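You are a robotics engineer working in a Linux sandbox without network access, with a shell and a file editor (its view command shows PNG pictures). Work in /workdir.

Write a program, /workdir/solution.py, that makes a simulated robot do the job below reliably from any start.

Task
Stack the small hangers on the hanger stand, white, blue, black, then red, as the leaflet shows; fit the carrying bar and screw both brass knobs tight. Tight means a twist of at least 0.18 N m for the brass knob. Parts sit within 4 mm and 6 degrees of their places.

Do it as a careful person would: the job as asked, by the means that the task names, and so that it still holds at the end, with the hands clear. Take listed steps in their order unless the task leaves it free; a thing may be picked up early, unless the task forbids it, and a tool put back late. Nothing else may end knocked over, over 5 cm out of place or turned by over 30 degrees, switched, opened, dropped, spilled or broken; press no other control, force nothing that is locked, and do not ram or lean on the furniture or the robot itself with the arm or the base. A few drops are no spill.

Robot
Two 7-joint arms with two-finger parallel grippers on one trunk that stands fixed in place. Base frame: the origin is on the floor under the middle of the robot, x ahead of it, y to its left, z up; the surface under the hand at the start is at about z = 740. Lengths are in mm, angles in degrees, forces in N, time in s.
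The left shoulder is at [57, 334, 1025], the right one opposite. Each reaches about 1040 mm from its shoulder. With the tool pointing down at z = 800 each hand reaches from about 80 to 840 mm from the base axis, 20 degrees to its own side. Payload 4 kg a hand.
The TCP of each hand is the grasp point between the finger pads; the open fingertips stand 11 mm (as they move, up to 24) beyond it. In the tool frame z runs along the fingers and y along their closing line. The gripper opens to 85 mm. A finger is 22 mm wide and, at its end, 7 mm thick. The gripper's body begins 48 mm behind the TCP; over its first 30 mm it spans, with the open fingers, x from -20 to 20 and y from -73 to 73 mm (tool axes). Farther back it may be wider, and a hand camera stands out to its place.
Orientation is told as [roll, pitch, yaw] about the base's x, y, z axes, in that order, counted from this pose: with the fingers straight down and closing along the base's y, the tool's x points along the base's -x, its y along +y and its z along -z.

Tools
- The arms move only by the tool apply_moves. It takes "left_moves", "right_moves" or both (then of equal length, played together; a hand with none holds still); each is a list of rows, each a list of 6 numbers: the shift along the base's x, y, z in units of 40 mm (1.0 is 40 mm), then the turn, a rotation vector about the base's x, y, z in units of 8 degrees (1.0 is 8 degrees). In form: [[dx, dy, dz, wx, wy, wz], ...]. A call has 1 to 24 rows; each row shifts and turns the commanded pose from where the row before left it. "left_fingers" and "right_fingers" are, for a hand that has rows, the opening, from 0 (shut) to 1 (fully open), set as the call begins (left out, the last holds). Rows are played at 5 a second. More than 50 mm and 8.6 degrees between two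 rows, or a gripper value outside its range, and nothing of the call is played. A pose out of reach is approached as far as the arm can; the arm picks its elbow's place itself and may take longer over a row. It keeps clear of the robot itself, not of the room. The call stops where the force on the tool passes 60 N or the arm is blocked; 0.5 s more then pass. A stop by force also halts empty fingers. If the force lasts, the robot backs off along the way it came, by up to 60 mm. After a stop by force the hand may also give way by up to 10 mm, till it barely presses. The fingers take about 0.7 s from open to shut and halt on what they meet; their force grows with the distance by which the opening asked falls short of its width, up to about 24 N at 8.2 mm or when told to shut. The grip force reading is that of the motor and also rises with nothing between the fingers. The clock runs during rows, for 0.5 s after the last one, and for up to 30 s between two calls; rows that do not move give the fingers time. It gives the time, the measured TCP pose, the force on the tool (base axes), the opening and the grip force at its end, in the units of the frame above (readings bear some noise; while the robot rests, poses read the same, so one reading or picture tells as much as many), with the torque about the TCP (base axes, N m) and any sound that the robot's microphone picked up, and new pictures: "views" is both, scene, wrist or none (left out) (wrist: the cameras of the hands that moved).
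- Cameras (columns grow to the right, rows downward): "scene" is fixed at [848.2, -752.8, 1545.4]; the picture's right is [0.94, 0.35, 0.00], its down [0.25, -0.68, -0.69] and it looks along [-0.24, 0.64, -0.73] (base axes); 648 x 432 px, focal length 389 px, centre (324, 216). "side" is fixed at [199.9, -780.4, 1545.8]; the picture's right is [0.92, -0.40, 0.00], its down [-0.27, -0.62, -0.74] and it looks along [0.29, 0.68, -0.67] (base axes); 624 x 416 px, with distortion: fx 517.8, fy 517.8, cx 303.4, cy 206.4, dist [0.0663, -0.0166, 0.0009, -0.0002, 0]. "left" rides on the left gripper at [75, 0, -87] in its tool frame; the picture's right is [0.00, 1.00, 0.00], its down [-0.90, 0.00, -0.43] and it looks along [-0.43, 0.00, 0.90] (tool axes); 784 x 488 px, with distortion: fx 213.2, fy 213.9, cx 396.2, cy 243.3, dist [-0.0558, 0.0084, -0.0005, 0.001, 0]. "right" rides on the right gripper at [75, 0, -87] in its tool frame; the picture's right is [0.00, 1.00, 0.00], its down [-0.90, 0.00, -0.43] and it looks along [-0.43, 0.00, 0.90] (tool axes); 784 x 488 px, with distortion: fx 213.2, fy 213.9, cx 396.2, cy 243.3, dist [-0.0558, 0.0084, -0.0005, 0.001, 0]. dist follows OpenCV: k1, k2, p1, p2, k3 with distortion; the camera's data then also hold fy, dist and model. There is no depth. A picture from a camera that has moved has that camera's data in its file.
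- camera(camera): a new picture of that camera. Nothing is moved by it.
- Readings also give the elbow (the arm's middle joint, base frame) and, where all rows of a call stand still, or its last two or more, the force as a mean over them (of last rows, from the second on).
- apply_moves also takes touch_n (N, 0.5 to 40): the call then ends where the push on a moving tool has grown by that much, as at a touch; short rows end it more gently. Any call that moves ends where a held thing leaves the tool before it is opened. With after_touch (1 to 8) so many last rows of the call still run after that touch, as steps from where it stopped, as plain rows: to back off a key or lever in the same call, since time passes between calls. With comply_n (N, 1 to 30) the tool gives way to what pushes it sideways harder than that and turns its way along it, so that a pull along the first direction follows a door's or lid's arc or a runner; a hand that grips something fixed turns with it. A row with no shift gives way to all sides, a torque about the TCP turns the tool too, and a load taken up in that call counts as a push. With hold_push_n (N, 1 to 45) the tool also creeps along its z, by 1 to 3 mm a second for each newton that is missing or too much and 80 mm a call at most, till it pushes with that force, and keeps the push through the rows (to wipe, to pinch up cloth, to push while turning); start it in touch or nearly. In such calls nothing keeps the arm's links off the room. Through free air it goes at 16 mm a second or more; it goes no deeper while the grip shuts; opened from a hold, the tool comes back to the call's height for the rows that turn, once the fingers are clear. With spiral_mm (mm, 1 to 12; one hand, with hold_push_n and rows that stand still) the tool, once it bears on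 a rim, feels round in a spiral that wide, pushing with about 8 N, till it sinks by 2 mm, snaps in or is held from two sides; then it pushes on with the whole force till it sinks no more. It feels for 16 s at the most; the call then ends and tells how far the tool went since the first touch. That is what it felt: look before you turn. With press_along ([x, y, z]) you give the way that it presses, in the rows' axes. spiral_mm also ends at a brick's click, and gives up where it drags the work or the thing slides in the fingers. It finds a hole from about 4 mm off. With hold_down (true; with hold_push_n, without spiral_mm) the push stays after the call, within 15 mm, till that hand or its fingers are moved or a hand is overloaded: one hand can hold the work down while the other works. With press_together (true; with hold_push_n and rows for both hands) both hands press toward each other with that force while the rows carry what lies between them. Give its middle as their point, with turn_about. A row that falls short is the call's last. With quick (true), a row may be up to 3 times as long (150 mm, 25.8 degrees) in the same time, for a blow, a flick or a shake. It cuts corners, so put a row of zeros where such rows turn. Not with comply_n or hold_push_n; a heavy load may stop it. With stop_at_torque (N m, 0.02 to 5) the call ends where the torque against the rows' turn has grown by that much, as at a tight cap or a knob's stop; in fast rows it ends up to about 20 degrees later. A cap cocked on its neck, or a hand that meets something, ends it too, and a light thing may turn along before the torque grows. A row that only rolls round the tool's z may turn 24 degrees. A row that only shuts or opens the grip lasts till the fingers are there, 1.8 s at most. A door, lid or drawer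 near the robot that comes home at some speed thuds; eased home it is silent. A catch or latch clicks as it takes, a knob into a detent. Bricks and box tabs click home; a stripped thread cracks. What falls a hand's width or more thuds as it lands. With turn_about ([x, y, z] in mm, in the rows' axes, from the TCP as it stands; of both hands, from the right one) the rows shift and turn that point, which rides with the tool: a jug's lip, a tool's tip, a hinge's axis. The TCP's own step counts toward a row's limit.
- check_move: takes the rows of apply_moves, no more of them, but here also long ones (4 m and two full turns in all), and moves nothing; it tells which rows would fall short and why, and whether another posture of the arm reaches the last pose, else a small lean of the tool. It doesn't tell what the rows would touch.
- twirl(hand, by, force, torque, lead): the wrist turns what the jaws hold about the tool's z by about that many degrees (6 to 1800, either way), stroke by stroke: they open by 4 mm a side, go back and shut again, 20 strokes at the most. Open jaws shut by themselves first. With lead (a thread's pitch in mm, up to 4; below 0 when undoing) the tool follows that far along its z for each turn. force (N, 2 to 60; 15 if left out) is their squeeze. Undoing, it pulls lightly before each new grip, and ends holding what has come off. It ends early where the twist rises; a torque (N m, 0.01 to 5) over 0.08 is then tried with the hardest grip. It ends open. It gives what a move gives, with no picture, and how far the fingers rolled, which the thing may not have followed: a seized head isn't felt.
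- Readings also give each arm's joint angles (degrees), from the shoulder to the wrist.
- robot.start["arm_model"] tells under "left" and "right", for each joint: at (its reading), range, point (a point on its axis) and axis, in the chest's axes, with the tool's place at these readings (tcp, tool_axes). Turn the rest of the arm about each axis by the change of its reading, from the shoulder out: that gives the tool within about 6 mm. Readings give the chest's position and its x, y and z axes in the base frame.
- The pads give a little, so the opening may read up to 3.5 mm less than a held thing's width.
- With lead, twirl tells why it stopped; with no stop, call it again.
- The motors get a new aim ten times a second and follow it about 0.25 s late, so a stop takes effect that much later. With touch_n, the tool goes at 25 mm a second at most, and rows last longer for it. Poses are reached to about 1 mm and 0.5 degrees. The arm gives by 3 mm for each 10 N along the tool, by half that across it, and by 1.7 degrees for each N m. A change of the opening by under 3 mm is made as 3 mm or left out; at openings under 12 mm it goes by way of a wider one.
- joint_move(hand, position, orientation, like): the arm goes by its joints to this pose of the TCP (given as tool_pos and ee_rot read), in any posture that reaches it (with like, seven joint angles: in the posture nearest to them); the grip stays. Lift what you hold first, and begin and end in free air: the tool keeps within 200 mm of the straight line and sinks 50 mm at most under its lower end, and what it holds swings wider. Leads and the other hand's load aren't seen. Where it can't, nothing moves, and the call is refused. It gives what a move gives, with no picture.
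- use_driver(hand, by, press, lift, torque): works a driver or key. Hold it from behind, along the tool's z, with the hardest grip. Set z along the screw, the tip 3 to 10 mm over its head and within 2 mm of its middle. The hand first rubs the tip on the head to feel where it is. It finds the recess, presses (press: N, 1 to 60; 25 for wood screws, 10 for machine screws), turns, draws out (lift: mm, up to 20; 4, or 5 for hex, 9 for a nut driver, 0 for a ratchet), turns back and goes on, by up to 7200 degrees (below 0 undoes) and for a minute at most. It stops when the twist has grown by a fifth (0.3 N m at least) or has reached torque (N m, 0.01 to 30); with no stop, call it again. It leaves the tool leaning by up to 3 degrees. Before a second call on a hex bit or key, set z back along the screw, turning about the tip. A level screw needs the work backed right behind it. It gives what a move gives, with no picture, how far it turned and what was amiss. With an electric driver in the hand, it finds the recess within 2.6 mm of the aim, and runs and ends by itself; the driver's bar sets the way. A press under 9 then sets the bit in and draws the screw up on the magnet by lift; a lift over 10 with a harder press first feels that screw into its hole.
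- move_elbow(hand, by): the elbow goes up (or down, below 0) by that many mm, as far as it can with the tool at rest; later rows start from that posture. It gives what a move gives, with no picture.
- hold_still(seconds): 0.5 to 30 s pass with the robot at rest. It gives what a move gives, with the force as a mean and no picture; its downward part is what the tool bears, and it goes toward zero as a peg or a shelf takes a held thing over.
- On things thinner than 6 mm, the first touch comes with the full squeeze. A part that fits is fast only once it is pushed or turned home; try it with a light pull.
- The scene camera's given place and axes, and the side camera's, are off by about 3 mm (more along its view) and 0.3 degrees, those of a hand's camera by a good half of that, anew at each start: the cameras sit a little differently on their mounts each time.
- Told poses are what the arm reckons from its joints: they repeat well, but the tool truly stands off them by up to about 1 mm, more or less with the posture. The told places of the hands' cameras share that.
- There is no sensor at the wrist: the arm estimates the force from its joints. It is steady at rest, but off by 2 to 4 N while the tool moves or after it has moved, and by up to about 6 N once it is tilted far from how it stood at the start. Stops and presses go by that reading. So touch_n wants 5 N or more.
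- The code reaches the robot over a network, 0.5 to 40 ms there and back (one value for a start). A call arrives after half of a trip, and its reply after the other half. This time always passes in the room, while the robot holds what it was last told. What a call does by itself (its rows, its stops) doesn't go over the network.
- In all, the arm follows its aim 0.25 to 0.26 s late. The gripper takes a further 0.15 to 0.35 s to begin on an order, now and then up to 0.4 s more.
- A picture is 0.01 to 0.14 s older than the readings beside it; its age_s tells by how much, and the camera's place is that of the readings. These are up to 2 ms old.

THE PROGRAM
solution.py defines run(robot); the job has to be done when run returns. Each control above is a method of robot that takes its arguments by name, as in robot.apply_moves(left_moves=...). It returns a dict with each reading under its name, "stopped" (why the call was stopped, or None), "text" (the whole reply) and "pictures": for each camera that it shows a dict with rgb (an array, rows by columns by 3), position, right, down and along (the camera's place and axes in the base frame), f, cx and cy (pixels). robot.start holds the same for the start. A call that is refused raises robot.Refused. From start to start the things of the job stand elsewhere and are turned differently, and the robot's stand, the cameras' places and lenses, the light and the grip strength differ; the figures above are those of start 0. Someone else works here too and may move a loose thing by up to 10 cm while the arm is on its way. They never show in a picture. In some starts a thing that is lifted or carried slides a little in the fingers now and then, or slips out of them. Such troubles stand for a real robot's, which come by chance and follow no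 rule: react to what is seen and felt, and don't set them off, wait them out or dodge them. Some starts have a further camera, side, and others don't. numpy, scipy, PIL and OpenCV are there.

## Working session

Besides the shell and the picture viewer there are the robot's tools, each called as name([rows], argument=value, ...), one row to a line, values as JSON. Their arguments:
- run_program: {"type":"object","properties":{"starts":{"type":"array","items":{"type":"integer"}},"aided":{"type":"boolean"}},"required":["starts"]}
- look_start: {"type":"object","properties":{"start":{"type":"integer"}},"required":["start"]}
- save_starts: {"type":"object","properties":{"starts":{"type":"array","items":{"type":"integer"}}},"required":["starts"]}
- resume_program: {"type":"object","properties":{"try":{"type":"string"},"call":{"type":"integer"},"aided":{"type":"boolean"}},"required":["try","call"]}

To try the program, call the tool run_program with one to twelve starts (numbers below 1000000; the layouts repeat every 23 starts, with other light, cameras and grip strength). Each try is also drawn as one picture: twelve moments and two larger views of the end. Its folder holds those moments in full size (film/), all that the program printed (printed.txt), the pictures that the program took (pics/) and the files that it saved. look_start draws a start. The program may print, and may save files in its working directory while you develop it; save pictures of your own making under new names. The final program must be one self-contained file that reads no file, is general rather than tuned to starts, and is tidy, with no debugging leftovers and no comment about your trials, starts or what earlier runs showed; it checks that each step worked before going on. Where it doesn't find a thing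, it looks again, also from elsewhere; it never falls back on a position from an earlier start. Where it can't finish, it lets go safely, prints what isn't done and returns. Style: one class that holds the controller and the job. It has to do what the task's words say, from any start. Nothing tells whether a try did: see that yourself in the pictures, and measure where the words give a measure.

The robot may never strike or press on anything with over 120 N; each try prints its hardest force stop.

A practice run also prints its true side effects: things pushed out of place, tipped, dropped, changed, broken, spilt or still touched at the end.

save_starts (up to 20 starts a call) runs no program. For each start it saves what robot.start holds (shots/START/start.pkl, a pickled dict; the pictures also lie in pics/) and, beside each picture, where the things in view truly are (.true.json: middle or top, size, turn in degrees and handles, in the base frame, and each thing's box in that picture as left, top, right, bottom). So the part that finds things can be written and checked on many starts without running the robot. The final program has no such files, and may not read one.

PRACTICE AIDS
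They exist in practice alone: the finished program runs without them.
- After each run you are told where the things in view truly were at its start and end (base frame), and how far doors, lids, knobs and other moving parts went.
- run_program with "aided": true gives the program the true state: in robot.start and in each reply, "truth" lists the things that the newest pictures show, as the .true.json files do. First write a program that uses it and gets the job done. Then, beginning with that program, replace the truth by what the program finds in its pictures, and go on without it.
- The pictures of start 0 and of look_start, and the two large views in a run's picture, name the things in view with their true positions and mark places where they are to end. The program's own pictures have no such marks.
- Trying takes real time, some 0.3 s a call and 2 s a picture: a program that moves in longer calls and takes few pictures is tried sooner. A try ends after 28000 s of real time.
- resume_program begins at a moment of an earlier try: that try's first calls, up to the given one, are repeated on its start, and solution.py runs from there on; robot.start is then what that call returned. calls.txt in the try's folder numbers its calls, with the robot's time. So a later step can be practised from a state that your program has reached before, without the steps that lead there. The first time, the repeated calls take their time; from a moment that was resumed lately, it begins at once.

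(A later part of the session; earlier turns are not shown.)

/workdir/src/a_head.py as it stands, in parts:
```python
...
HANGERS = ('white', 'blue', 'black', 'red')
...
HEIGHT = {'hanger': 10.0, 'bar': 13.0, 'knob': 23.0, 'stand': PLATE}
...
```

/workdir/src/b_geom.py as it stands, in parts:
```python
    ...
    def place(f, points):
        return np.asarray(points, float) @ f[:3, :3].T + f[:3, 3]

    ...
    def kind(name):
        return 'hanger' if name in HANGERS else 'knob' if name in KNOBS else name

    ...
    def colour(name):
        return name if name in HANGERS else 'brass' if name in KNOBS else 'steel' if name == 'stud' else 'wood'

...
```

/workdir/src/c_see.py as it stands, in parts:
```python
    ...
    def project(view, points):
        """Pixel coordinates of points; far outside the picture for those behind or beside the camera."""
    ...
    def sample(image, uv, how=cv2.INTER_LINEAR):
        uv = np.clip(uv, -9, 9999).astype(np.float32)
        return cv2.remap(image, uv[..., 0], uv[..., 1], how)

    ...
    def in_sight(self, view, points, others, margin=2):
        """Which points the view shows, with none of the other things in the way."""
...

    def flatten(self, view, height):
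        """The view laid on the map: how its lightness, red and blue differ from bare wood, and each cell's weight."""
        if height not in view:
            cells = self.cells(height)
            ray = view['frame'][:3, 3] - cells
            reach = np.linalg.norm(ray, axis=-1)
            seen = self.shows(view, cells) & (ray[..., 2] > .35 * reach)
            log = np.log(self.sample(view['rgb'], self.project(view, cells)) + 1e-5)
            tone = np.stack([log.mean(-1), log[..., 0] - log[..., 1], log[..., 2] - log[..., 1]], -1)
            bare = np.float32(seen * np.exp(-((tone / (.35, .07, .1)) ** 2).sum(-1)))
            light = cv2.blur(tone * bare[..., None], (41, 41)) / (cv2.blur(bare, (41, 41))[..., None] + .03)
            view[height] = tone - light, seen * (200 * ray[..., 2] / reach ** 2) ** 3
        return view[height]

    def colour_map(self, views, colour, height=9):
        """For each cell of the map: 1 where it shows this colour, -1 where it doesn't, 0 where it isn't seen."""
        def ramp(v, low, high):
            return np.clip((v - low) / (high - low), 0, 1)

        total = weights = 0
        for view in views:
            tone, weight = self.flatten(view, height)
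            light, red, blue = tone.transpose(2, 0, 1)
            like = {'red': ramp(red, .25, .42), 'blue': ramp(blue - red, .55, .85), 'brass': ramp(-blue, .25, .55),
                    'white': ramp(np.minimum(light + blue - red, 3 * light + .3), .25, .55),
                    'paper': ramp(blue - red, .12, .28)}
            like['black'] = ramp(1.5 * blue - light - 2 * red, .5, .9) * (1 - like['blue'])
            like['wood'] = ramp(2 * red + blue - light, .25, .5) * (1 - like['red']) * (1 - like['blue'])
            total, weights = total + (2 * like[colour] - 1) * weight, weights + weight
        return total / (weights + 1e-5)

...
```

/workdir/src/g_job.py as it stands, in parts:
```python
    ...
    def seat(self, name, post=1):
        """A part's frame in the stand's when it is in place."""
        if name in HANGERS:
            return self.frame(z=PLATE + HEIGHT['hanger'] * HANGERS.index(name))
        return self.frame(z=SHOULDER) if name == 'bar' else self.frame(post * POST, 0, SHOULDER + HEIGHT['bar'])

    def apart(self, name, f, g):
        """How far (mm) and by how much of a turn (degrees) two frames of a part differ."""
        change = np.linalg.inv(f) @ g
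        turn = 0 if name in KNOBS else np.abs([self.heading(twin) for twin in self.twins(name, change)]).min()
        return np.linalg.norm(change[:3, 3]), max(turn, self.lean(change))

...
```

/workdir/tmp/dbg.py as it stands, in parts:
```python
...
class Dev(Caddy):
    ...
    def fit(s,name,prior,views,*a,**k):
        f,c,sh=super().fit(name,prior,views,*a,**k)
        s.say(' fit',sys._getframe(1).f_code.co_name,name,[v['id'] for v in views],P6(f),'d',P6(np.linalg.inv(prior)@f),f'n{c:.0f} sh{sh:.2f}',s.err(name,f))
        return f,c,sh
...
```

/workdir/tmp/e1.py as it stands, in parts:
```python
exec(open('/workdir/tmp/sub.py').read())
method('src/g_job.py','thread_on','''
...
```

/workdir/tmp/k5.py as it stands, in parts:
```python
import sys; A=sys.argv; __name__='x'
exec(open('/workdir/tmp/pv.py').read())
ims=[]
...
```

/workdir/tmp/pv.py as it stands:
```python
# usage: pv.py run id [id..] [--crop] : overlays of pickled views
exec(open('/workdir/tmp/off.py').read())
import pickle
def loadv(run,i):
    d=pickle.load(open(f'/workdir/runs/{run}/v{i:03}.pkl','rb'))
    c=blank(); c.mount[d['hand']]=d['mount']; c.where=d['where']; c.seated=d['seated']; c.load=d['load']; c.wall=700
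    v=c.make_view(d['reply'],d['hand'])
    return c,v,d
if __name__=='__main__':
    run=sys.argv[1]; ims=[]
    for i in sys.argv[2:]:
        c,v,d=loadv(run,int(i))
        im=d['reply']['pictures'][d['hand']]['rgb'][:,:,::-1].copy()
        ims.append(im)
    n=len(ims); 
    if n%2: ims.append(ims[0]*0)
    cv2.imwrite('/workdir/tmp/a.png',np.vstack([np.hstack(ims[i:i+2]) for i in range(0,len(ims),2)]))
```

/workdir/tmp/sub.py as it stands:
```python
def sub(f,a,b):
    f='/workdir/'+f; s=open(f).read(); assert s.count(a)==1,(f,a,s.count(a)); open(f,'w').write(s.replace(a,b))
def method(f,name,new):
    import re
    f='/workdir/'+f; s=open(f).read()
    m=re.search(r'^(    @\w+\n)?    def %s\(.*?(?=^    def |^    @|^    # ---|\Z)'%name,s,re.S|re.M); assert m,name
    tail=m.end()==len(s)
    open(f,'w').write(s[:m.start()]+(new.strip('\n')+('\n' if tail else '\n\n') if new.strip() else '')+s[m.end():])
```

```bash
cd /workdir; sed -n '358,376p' runs/024_start15/log.txt | sed -E 's/ +/ /g' | cut -c1-200; echo; sed -n '176,192p' runs/024_start12/log.txt | sed -E 's/ +/ /g' | cut -c1-200; echo; sed -n '160,176p;268,277p' runs/024_start17/log.txt | sed -E 's/ +/ /g' | cut -c1-200
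```

```text
[165 t334] PICK first knob right [ 0. 0. 27. 0. 0. 0.]
[166 t338] . apply_moves left 15 [ 289.2 470.7 1079.1 0.3 0.1 -170. ] F [ 0. -2.2 0.8] Tz -0.02 gap 30.0 0.1 q7 9.5 21 el [ -7.1 375.1 1438. ] 
[167 t339] . move_elbow left 0 [ 289.7 470.5 1078.9 0.2 0.1 -170. ] F [-1. -0.9 1. ] Tz 0.0 gap 30.0 0.1 q7 17.3 21 el [ 10.8 336.2 1443. ] 
[168 t343] . apply_moves right 15 [ 625.7 -176.7 811.4 0.1 0. 104.9] F [ 0.7 1.1 -0.9] Tz 0.06 gap 44.1 0.1 q7 -82.4 -91 el [ 365. -216.1 1291.1] 
[169 t344] . apply_moves right 1 [ 625.4 -176.8 811.9 0. -0.1 105. ] F [ 0.3 1.2 -1. ] Tz 0.03 gap 44.1 0.0 q7 -82.3 -91 el [ 365. -217. 1292.] 
[169 t344] match knob [ 626. -174. 740. 0. 0. 0.] 0.98
[169 t344] fit find first knob [49] [ 625.4 -175.5 739.8 0. -0. -0.1] d [-0.5 1.4 -0.2 0. -0. -0. ] n49 sh0.81 err [ 0.4 0.5 -0.2] 0.0 tilt 0
[169 t344] fit find first knob [49] [ 625.3 -175.5 739.7 0. -0. 0. ] d [-0.7 -1.5 -0.3 0. -0. 0. ] n49 sh0.82 err [ 0.3 0.5 -0.3] 0.0 tilt 0
[170 t345] . apply_moves right 2 [ 625.2 -176.2 796.9 0. 0. 105. ] F [0.6 1.1 0.1] Tz -0.18 gap 44.1 0.0 q7 -82.1 -91 el [ 369.9 -215. 1284.9] 
[171 t346] . apply_moves right 2 [ 625.1 -174.8 792.6 0. 0. 105. ] F [ 1. 0.6 -0.3] Tz 0.15 gap 44.1 0.0 q7 -82.2 -91 el [ 371.2 -214.1 1283.2] 
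[171 t346] LOWER right [ 625.3 -175.5 767. 0. 0. -255. ]
[172 t348] . apply_moves right 8 [ 625.1 -175.8 766.8 0. -0.1 104.9] F [ 1.6 0.1 -0.7] Tz 0.08 gap 44.1 0.0 q7 -81.7 -91 el [ 380.8 -212. 1269.9] 
[172 t348] lower -> -0.20000000000004547
[173 t350] . apply_moves right 5 [ 625.1 -175.8 767.1 0. 0. 104.9] F [ 1.4 0.1 -0.4] Tz 0.08 gap 27.7 21.9 q7 -81.7 -91 el [ 379.9 -211.9 1270.9] 
[174 t352] . apply_moves right 7 [ 625.2 -176. 811.5 0. 0. 105. ] F [ 0.4 -1.2 0. ] Tz -0.13 gap 27.7 22.0 q7 -82.2 -91 el [ 364. -216.2 1292. ] 
[175 t352] . apply_moves right 1 [ 625.5 -175.9 811.5 0. -0.1 104.9] F [ 1. -1.1 -0.1] Tz -0.1 gap 27.7 21.9 q7 -82.2 -91 el [ 365. -216.1 1291.9] 
[175 t352] fit measure_load first knob [50] [ 625.5 -175.6 784.2 0. -0.1 104.9] d [ 0. -0. -0.2 0. -0. -0. ] n50 sh0.98 err [ 0.5 0.4 -0.8] 0.0 tilt 0
[175 t352] TROUBLE there is no clear way for the right hand ['install', 'mount_knob', 'start_knob', 'start_knob', 'find_stud', 'find_stud', 'travel', 'follow', 'route']
[175 t352] FREE_HANDS

[80 t159] PICK black left [ 48.7 47. 27.1 0. -10. 156. ]
[81 t164] . apply_moves left 24 [ 446. 442.9 813.3 0. -10.2 -113.9] F [ 0.9 -1.5 0.2] Tz -0.03 gap 28.1 0.0 q7 -33.3 -37 el [ 291.8 414.9 1366.3] 
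[82 t165] . apply_moves left 1 [ 445.5 442.7 813. 0. -10.2 -113.8] F [ 1. -0.4 -0.2] Tz 0.09 gap 28.1 0.1 q7 -33.4 -38 el [ 291.7 413.9 1365.9] 
[83 t166] . apply_moves left 1 [ 445.5 442.7 812.8 0. -10.2 -113.8] F [ 0.9 -0.4 -0.2] Tz 0.09 gap 28.1 0.1 q7 -33.4 -38 el [ 291.7 413.9 1365.9] 
[83 t166] match hanger [494. 396. 740. 0. 0. 90.] 0.56
[83 t166] fit find black [27] [493.5 393.8 740.6 0. 0. 89.6] d [ 0.6 -0.6 0.6 0. 0. -0.3] n167 sh0.65 err [0. 1.1 0.6] 0.6 tilt 0
[83 t166] fit find black [27] [493.5 393.8 740.6 0. -0. 89.6] d [-2.2 0.5 0.6 0. -0. -0.4] n167 sh0.65 err [0. 1.1 0.6] 0.6 tilt 0
[84 t167] . apply_moves left 3 [ 447.1 442.5 797.3 0. -9.6 -114.3] F [0. 0.3 0. ] Tz 0.22 gap 28.1 0.0 q7 -33.8 -37 el [ 299.8 419.9 1358.9] 
[85 t168] . apply_moves left 2 [ 447.3 442.4 793.2 0. -10.2 -114.3] F [ 1.6 -0.3 -0.9] Tz 0.16 gap 28.1 0.1 q7 -33.4 -37 el [ 303. 423. 1355.] 
[85 t168] LOWER left [ 446.9 442.8 767.1 0. -10. -114.4]
[86 t170] . apply_moves left 8 [ 446.4 443.4 766.9 0. -10.2 -114.3] F [0.7 0.6 0.5] Tz 0.14 gap 28.1 0.0 q7 -32.3 -35 el [ 319. 431. 1341.] 
[86 t170] lower -> -0.15311215012309276
[87 t172] . apply_moves left 5 [ 446.3 443.3 767. 0. -10.2 -114.3] F [1.3 0.8 0.1] Tz 0.04 gap 6.8 34.7 q7 -32.2 -35 el [ 319. 431. 1341.] 
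[88 t174] . apply_moves left 7 [ 446.4 443.8 812. 0. -10.1 -114.3] F [-0.1 0.1 -1.5] Tz -0.08 gap 6.8 34.7 q7 -33.7 -37 el [ 291. 418.1 1365. ] 
[89 t175] . apply_moves left 1 [ 446.4 443.9 811.7 0. -10.1 -114.3] F [ 0. 0.2 -1.5] Tz -0.07 gap 6.8 34.9 q7 -33.7 -37 el [ 292. 418. 1365.1] 
[89 t175] fit measure_load black [28] [492.9 394.3 784.8 0. 0.1 89.7] d [-0.3 0.1 0.1 0. 0. -0. ] n13 sh0.05 err [25.4 56.7 -0.2] -0.3 tilt 0
[89 t175] TROUBLE the black is not seen in the hand ['install', 'fetch', 'pick', 'pick', 'measure_load']

[73 t148] . apply_moves right 2 [650. 0.2 891.6 0.4 -0.8 -94.5] F [-1.5 -0.5 0.8] Tz -0.09 gap 6.8 27.4 q7 48.9 56 el [ 400. -187.1 1227.1] 
[73 t148] LOWER right [649.8 0.2 839.9 0. -0.6 -94.3] 4
[74 t151] . apply_moves right 14 [649.8 -0.1 839.9 0.2 -0.4 -94.5] F [-0.8 0.2 0.6] Tz 0.07 gap 6.8 27.8 q7 48.0 56 el [ 407.9 -190.1 1214.9] 
[74 t151] lower -> 0.04666765385786675
[75 t152] . apply_moves right 1 [649.8 -0. 840.1 0.2 -0.3 -94.5] F [-0.7 0.2 0.5] Tz 0.06 gap 6.8 27.8 q7 48.0 56 el [ 407.9 -190.1 1214.9] 
[75 t152] fit measure_load black [25] [662.8 -1. 815.4 0.1 0.2 -94.4] d [-0.1 -0. 0.1 -0. -0. 0.1] n238 sh0.64 err [0.1 0.3 0.5] -0.4 tilt 0
[75 t152] LOWER right [649.8 0. 804.2 0.2 -0.3 -94.5] 4
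[76 t156] . apply_moves right 10 [650.3 0.3 805.5 0. -0.3 -94.4] F [-2.5 -0.2 3.6] Tz -0.1 gap 6.8 28.1 q7 47.8 56 el [ 415. -188. 1200.1] 
[76 t156] lower -> 1.2800045680565972
[76 t156] thread_on -> True
[77 t158] . apply_moves right 5 [650.1 -0. 803.7 0. -0.3 -94.4] F [-1.3 0.9 0.5] Tz -0.01 gap 28.1 0.0 q7 47.8 56 el [ 416. -188. 1199.9] 
[78 t159] . apply_moves right 4 [649.6 0.2 855.4 -0.1 -0.3 -94.3] F [-0.6 0. -0.2] Tz 0.07 gap 28.1 0.0 q7 48.7 56 el [ 406. -189.1 1217.9] 
[79 t160] . apply_moves right 1 [649.8 0.1 855.5 0. -0.3 -94.4] F [-0.5 0.2 0. ] Tz 0.07 gap 28.1 0.0 q7 48.7 56 el [ 406. -189.1 1217.9] 
[79 t160] CONFIRM black [ 0. 0. 40. 0. 0. 0.]
[79 t160] fit confirm black [26] [663.5 -1. 778.8 -2.2 -0.6 -94. ] d [-0. 0.7 -1.2 -2.2 -0.6 0.3] n86 sh0.30 err [-0. 0.7 -3.5] -0.0 tilt 0
[79 t160] confirm -> False
[79 t160] TROUBLE the black is not seen in its place ['install', 'mount_flat']
[131 t276] match hanger [ 407. 573. 740. 0. 0. -180.] 0.33
[131 t276] fit find black [35, 36, 37, 38] [ 406.4 577.1 740.6 -0. 0. -179.9] d [ 0.6 -4.1 0.6 -0. 0. 0.1] n109 sh0.31 err [-316.5 521.6 -19.4] -85.9 tilt 0
[131 t276] match hanger [ 740. -381. 740. 0. 0. -72.] 0.94
[131 t276] fit find red [35, 36, 37, 38] [ 742.5 -383. 739.4 0. 0. -72.6] d [ 2.7 1.7 -0.6 0. 0. -0.6] n423 sh0.95 err [-0.8 0.1 -0.6] -0.6 tilt 0
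[131 t276] match knob [569. 21. 740. 0. 0. 0.] 0.85
[131 t276] fit find first knob [35, 36, 37, 38] [568.4 20.2 740. 0. 0. -0. ] d [-0.6 -0.8 0. 0. 0. -0. ] n62 sh0.99 err [-0.6 -0.8 0. ] 0.0 tilt 0
[131 t276] match knob [ 368. -162. 740. 0. 0. 0.] 0.82
[131 t276] fit find second knob [35, 36, 37, 38] [ 367.3 -162.6 739.6 0. -0. 0. ] d [-0.7 -0.6 -0.4 0. -0. 0. ] n87 sh0.99 err [-0.7 -0.6 -0.4] 0.0 tilt 0
[132 t284] . apply_moves left 23 [ 356.6 366.7 1015.5 0.6 5.8 62.4] F [1.1 0.9 2.4] Tz 0.09 gap 85.2 0.1 q7 96.0 130 el [ 95. 518. 1400.] stopped in row 18 (left hand): the arm was blocked (upper arm 
[132 t284] TROUBLE the left arm stopped: stopped in row 18 (left hand): the arm was blocked (upper arm on something outside); the commanded pose is now the measured one ['survey', 'follow', 'move']
```

```bash
cd /workdir; python3 - <<'E'
import pickle,cv2,numpy as np
def im(run,i):
    d=pickle.load(open(f'runs/{run}/v{i:03}.pkl','rb')); return d['reply']['pictures'][d['hand']]['rgb'][:,:,::-1]
cv2.imwrite('tmp/a.png',np.vstack([np.hstack([im('024_start12',27),im('024_start12',28)]),np.hstack([im('024_start17',25),im('024_start17',26)])]))
E
```

```text
(no output)
```

View /workdir/tmp/a.png

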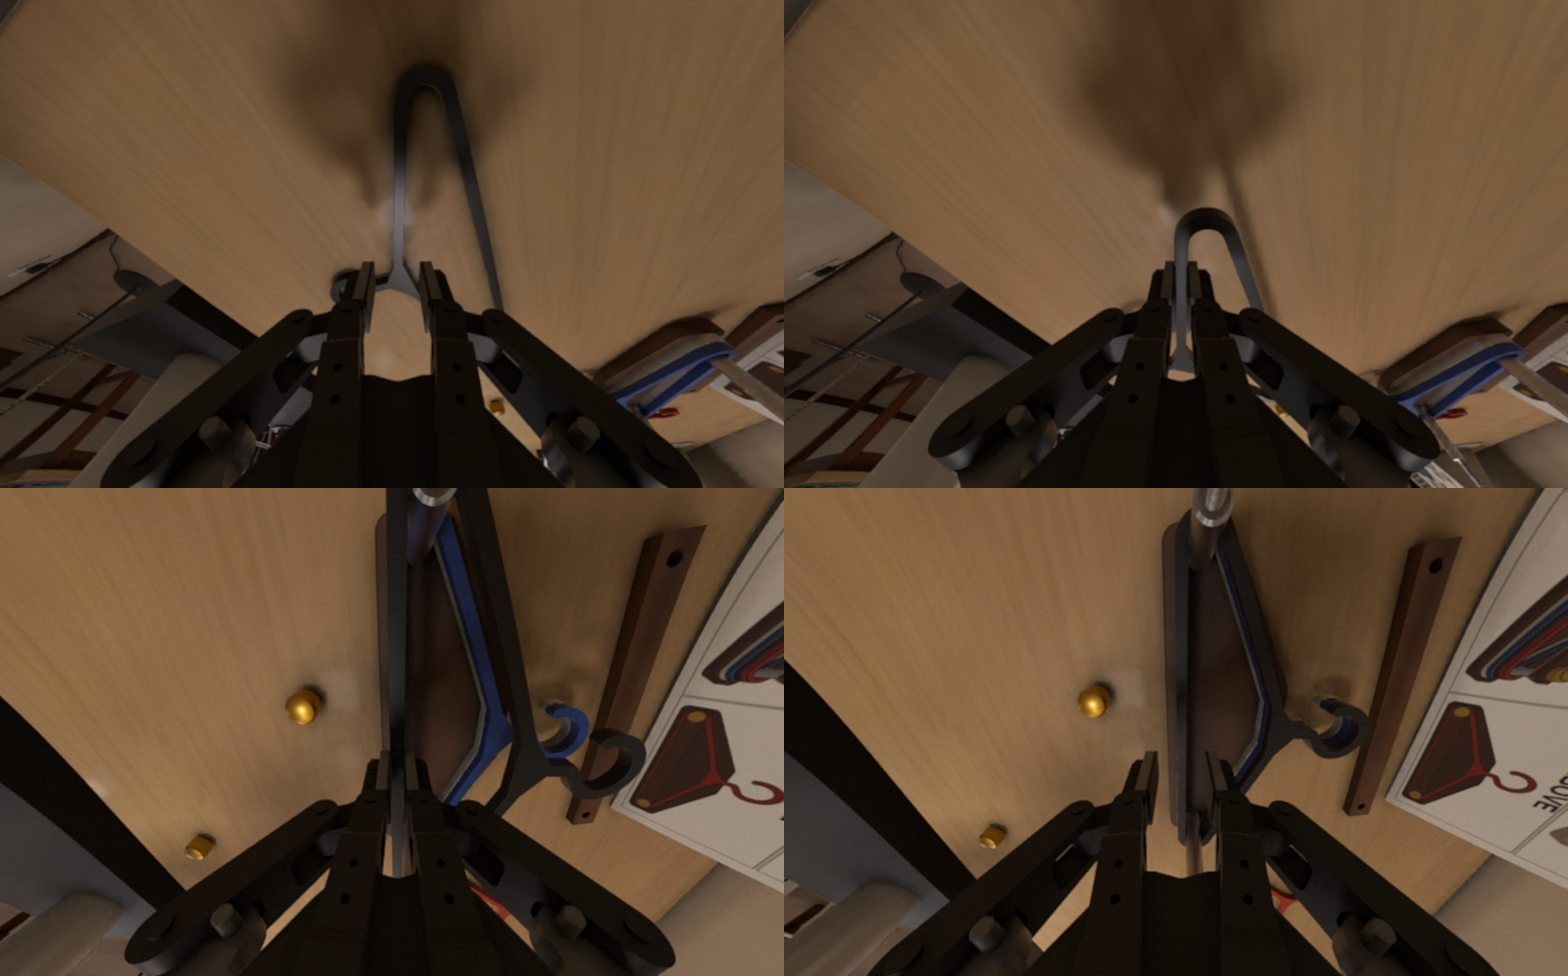

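```bash
cd /workdir; python3 - <<'E'
import re,glob,collections
S=collections.defaultdict(list)
for f in glob.glob('runs/02[14]_*/log.txt'):
    for l in open(f):
        m=re.search(r'fit (confirm|measure_load|find|aim|find_stud) (.*?) \[([\d, ]+)\].* n(\d+) sh([\d.]+)',l)
        if m: S[m[1],m[2].split()[-1],len(m[3].split(','))>2].append((float(m[5]),int(m[4])))
for k in sorted(S):
    v=sorted(S[k]); print(k,len(v),'low',v[:5],'med',v[len(v)//2])
E
grep -h "TEXT" runs/024_start8/log.txt | cut -c1-330 | head -8; grep -h "joint_move" runs/024_*/log.txt | sed -E 's/ +/ /g' | cut -c1-200
```

```text
('aim', 'stand', False) 150 low [(0.46, 47), (0.52, 79), (0.57, 82), (0.58, 44), (0.58, 45)] med (0.77, 151)
('confirm', 'bar', False) 8 low [(0.36, 49), (0.39, 62), (0.39, 80), (0.41, 67), (0.44, 71)] med (0.44, 71)
('confirm', 'black', False) 10 low [(0.3, 86), (0.32, 123), (0.34, 100), (0.35, 115), (0.4, 156)] med (0.4, 184)
('confirm', 'blue', False) 11 low [(0.73, 267), (0.83, 289), (0.84, 312), (0.85, 294), (0.85, 360)] med (0.86, 329)
('confirm', 'knob', False) 13 low [(0.62, 37), (0.65, 38), (0.68, 40), (0.75, 45), (0.77, 45)] med (0.82, 47)
('confirm', 'red', False) 9 low [(0.67, 270), (0.7, 252), (0.7, 260), (0.72, 281), (0.73, 245)] med (0.73, 245)
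('confirm', 'white', False) 12 low [(0.91, 332), (0.92, 197), (0.92, 332), (0.93, 311), (0.93, 318)] med (0.93, 330)
('find', 'bar', False) 31 low [(0.29, 47), (0.5, 93), (0.51, 94), (0.58, 95), (0.58, 95)] med (0.65, 107)
('find', 'bar', True) 25 low [(0.54, 189), (0.61, 214), (0.63, 221), (0.68, 221), (0.77, 189)] med (0.97, 257)
('find', 'black', False) 24 low [(0.02, 10), (0.56, 264), (0.56, 266), (0.6, 232), (0.63, 245)] med (0.72, 295)
('find', 'black', True) 19 low [(0.29, 205), (0.31, 109), (0.32, 114), (0.64, 259), (0.73, 450)] med (0.82, 339)
('find', 'blue', False) 28 low [(0.08, 30), (0.84, 144), (0.85, 175), (0.85, 391), (0.85, 393)] med (0.91, 355)
('find', 'blue', True) 15 low [(0.7, 268), (0.7, 275), (0.78, 398), (0.86, 328), (0.88, 476)] med (0.94, 449)
('find', 'knob', False) 50 low [(0.73, 44), (0.74, 44), (0.74, 45), (0.74, 45), (0.74, 45)] med (0.88, 53)
('find', 'knob', True) 52 low [(0.66, 42), (0.67, 118), (0.69, 121), (0.71, 62), (0.72, 47)] med (0.93, 62)
('find', 'red', False) 18 low [(0.84, 332), (0.84, 333), (0.85, 307), (0.85, 341), (0.85, 344)] med (0.87, 310)
('find', 'red', True) 19 low [(0.67, 431), (0.76, 401), (0.8, 513), (0.8, 517), (0.82, 530)] med (0.91, 437)
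('find', 'stand', False) 212 low [(0.11, 54), (0.11, 55), (0.12, 56), (0.16, 63), (0.17, 65)] med (0.78, 99)
('find', 'stand', True) 40 low [(0.16, 128), (0.54, 457), (0.55, 329), (0.59, 354), (0.62, 224)] med (0.74, 983)
('find', 'white', False) 24 low [(0.93, 211), (0.93, 212), (0.93, 379), (0.93, 380), (0.93, 385)] med (0.95, 353)
('find', 'white', True) 12 low [(0.77, 454), (0.8, 411), (0.8, 469), (0.8, 470), (0.82, 424)] med (0.88, 465)
('find_stud', 'stud', False) 14 low [(0.5, 13), (0.61, 15), (0.73, 18), (0.75, 19), (0.77, 19)] med (0.98, 25)
('measure_load', 'bar', False) 84 low [(0.4, 52), (0.4, 54), (0.46, 58), (0.48, 67), (0.51, 68)] med (0.73, 108)
('measure_load', 'black', False) 64 low [(0.05, 13), (0.06, 13), (0.06, 16), (0.35, 134), (0.36, 132)] med (0.8, 403)
('measure_load', 'blue', False) 78 low [(0.73, 269), (0.74, 138), (0.75, 137), (0.75, 140), (0.76, 138)] med (0.94, 348)
('measure_load', 'knob', False) 41 low [(0.81, 45), (0.82, 51), (0.83, 52), (0.85, 47), (0.9, 51)] med (0.96, 49)
('measure_load', 'red', False) 41 low [(0.66, 245), (0.71, 279), (0.72, 266), (0.74, 274), (0.75, 277)] med (0.86, 317)
('measure_load', 'white', False) 54 low [(0.71, 164), (0.71, 270), (0.71, 273), (0.75, 287), (0.75, 287)] med (0.9, 464)
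[139 t339] TEXT {'stopped': None, 'time': 339.0, 'fingers rolled': 720.0, 'strokes': 6} ['fingers rolled: 720.0', 'strokes: 6']
[141 t401] TEXT {'stopped': None, 'time': 400.9, 'fingers rolled': 720.0, 'strokes': 6} ['fingers rolled: 720.0', 'strokes: 6']
[143 t463] TEXT {'stopped': None, 'time': 462.7, 'fingers rolled': 720.0, 'strokes': 6} ['fingers rolled: 720.0', 'strokes: 6']
[145 t479] TEXT {'stopped': 'the twist at the wrist rose to the torque asked for', 'time': 478.8, 'fingers rolled': 34.0, 'strokes': 2} ['fingers rolled: 34.0', 'strokes: 2', 'stopped: the twist at the wrist rose to the torque asked for']
[147 t492] TEXT {'stopped': 'the twist at the wrist rose to the torque asked for', 'time': 492.1, 'fingers rolled': 2.0, 'strokes': 2} ['fingers rolled: 2.0', 'strokes: 2', 'stopped: the twist at the wrist rose to the torque asked for']
[167 t586] TEXT {'stopped': None, 'time': 585.5, 'fingers rolled': 720.0, 'strokes': 5} ['fingers rolled: 720.0', 'strokes: 5']
[169 t646] TEXT {'stopped': None, 'time': 646.4, 'fingers rolled': 720.0, 'strokes': 5} ['fingers rolled: 720.0', 'strokes: 5']
[171 t707] TEXT {'stopped': None, 'time': 707.3, 'fingers rolled': 720.0, 'strokes': 5} ['fingers rolled: 720.0', 'strokes: 5']
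[1 t7] . joint_move left 0 [ 434.2 328.5 1059.4 0.3 0.1 0.1] F [ 0.9 -2. -0.1] Tz 0.08 gap 85.3 0.0 q7 175.5 180 el [ 129. 357. 1439.] 
```

```bash
cd /workdir; cat > tmp/c1.py <<'E'
import sys; sys.argv=sys.argv[:1]
exec(open('/workdir/tmp/pv.py').read().split("if __name__")[0])
import re
order=HANGERS+('bar',)
for f in sorted(glob.glob('runs/02[14]_*/log.txt')):
    run=f.split('/')[1]; o=[]
    for l in open(f):
        m=re.search(r'fit confirm (\w+) \[(\d+)\]',l)
        if m and m[1] in order[:-1]:
            c,v,d=loadv(run,int(m[2])); nxt=order[order.index(m[1])+1]
            goal=c.where['stand']@c.seat(nxt)
            g,n,sh=c.fit(nxt,goal,[v],(3,3,2,2,2,2),ignore=('stand',))
            a=c.apart(nxt,goal,g); o.append(f'{nxt} {sh:.2f} n{n:.0f} {a[0]:.1f}/{a[1]:.1f}')
    print(run,*o,sep=' | ')
E
python3 tmp/c1.py
```

```text
021_start0 | blue 0.19 n57 2.4/1.3 | black 0.34 n104 2.6/2.5 | red 0.55 n251 6.8/0.6 | bar 0.40 n71 2.3/0.7
021_start10 | blue 0.12 n36 3.6/0.8 | black 0.40 n88 2.7/3.2 | red 0.24 n58 2.7/1.8 | bar 0.53 n91 2.9/1.5
021_start15 | blue 0.37 n124 1.0/4.1
021_start5 | blue 0.09 n31 2.6/1.8 | black 0.29 n76 1.4/3.8 | red 0.27 n90 4.6/2.0 | bar 0.49 n83 3.1/0.4
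021_start7 | blue 0.13 n44 1.7/2.5 | black 0.36 n74 2.6/3.4 | red 0.21 n53 1.4/2.5 | bar 0.46 n83 3.8/0.2
021_start8 | blue 0.15 n52 2.9/2.2 | black 0.28 n51 3.2/3.9 | red 0.28 n115 3.8/1.7 | bar 0.49 n83 2.4/0.5
024_start10 | blue 0.11 n34 2.8/0.9 | black 0.42 n87 2.3/3.9 | red 0.23 n50 2.1/3.2 | bar 0.19 n32 1.2/0.2
024_start12 | blue 0.11 n17 1.4/1.3 | black 0.19 n76 2.8/1.4
024_start15 | blue 0.40 n134 1.1/3.8 | black 0.36 n67 3.5/4.0 | red 0.31 n103 4.3/2.0 | bar 0.54 n86 2.5/0.5
024_start17 | blue 0.16 n45 2.2/2.4 | black 0.31 n66 3.2/4.3 | red 0.25 n70 4.0/2.0
024_start21 | blue 0.03 n9 1.5/0.7 | black 0.35 n81 2.8/3.7 | red 0.24 n84 3.2/2.4 | bar 0.12 n19 1.4/0.3
024_start8 | blue 0.14 n49 2.6/2.2 | black 0.24 n47 3.6/3.0 | red 0.33 n139 5.3/0.8 | bar 0.48 n80 2.9/0.4
```

```bash
cd /workdir; cat > tmp/e2.py <<'E'
exec(open('/workdir/tmp/sub.py').read())
sub('src/c_see.py','''            log = np.log(self.sample(view['rgb'], self.project(view, cells)) + 1e-5)
            tone = np.stack([log.mean(-1), log[..., 0] - log[..., 1], log[..., 2] - log[..., 1]], -1)
''','''            tone = self.tones(view, cells)
''')
sub('src/c_see.py','''    def flatten(self, view, height):
        """The view laid on the map: how its lightness, red and blue differ from bare wood, and each cell's weight."""
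''','''    def tones(self, view, points):
        """How the lightness, red and blue that a view shows at a grid of points differ from the table's."""
        log = np.log(self.sample(view['rgb'], self.project(view, points)) + 1e-5)
        return np.stack([log.mean(-1), log[..., 0] - log[..., 1], log[..., 2] - log[..., 1]], -1)

    @staticmethod
    def likeness(tone, colour):
        """From 0 to 1, how much tones look like a colour."""
        def ramp(v, low, high):
            return np.clip((v - low) / (high - low), 0, 1)

        light, red, blue = np.moveaxis(tone, -1, 0)
        like = {'red': ramp(red, .25, .42), 'blue': ramp(blue - red, .55, .85), 'brass': ramp(-blue, .25, .55),
                'white': ramp(np.minimum(light + blue - red, 3 * light + .3), .25, .55),
                'paper': ramp(blue - red, .12, .28)}
        like['black'] = ramp(1.5 * blue - light - 2 * red, .5, .9) * (1 - like['blue'])
        like['wood'] = ramp(2 * red + blue - light, .25, .5) * (1 - like['red']) * (1 - like['blue'])
        return like[colour]

    def flatten(self, view, height):
        """The view laid on the map: its tones with the uneven light taken out, and each cell's weight."""
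''')
method('src/c_see.py','colour_map','''
    def colour_map(self, views, colour, height=9):
        """For each cell of the map: 1 where it shows this colour, -1 where it doesn't, 0 where it isn't seen."""
        maps = [self.flatten(view, height) for view in views]
        return (sum((2 * self.likeness(tone, colour) - 1) * weight for tone, weight in maps)
                / (sum(weight for _, weight in maps) + 1e-5))
''')
E
python3 tmp/e2.py; cat > tmp/c2.py <<'E'
import sys; sys.argv=sys.argv[:1]
exec(open('/workdir/tmp/pv.py').read().split("if __name__")[0])
import re
order=HANGERS+('bar',)
def top(c,name,f,v):
    sh=c.shapes[c.kind(name)]
    xy=sh['rim']-4*sh['normals']
    P=c.place(f,np.c_[xy,np.full(len(xy),HEIGHT[c.kind(name)])])
    ok=c.in_sight(v,P,{'stand':c.where['stand']})
    T=c.tones(v,P[ok][None])[0]
    return c.likeness(T,c.colour(name)).mean(),np.median(T,0)
for f in sorted(glob.glob('runs/02[14]_*/log.txt')):
    run=f.split('/')[1]; o=[]
    for l in open(f):
        m=re.search(r'fit confirm (\w+) \[(\d+)\]',l)
        if m and m[1] in order:
            c,v,d=loadv(run,int(m[2])); a,t=top(c,m[1],c.where['stand']@c.seat(m[1]),v)
            o.append(f'{m[1]} {a:.2f}'+(f' {t}' if m[1] in('black','bar') else ''))
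            if m[1]!='bar':
                nxt=order[order.index(m[1])+1]; a,t=top(c,nxt,c.where['stand']@c.seat(nxt),v); o.append(f'({a:.2f})')
    print(run[4:],*o)
E
python3 tmp/c2.py
```

```text
start0 white 0.96 (0.00) blue 1.00 (0.04) black 0.99 [-1.1  -0.13  0.32] (0.00) red 0.74 (0.58) bar 1.00 [-0.49  0.06  0.18]
start10 white 0.66 (0.00) blue 1.00 (0.17) black 1.00 [-1.14 -0.13  0.28] (0.00) red 1.00 (0.73)
start15 white 0.98 (0.00)
start5 white 0.88 (0.00) blue 1.00 (0.18) black 1.00 [-0.99 -0.14  0.29] (0.00) red 0.99 (0.72) bar 1.00 [-0.5   0.06  0.17]
start7 white 0.81 (0.00) blue 1.00 (0.09) black 0.99 [-1.16 -0.13  0.29] (0.00) red 1.00 (0.29) bar 0.97 [-0.75  0.16 -0.02]
start8 white 0.92 (0.00) blue 1.00 (0.08) black 0.98 [-1.05 -0.13  0.28] (0.00) red 1.00 (0.85) bar 0.99 [-0.74  0.11  0.09]
start10 white 0.66 (0.00) blue 1.00 (0.17) black 1.00 [-1.13 -0.13  0.28] (0.00) red 1.00 (0.29) bar 0.98 [-0.69  0.13  0.04]
start12 white 0.63 (0.00) blue 1.00 (0.06)
start15 white 0.98 (0.00) blue 1.00 (0.03) black 1.00 [-1.03 -0.15  0.32] (0.00) red 1.00 (0.86) bar 1.00 [-0.6   0.11  0.09]
start17 white 0.85 (0.00) blue 1.00 (0.13) black 1.00 [-1.01 -0.14  0.29] (0.00)
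start21 white 0.89 (0.00) blue 1.00 (0.16) black 0.99 [-1.14 -0.13  0.28] (0.00) red 1.00 (0.41) bar 0.96 [-0.66  0.11  0.04]
start8 white 0.92 (0.00) blue 1.00 (0.06) black 0.98 [-0.86 -0.16  0.31] (0.00) red 1.00 (0.83) bar 1.00 [-0.75  0.11  0.08]
```

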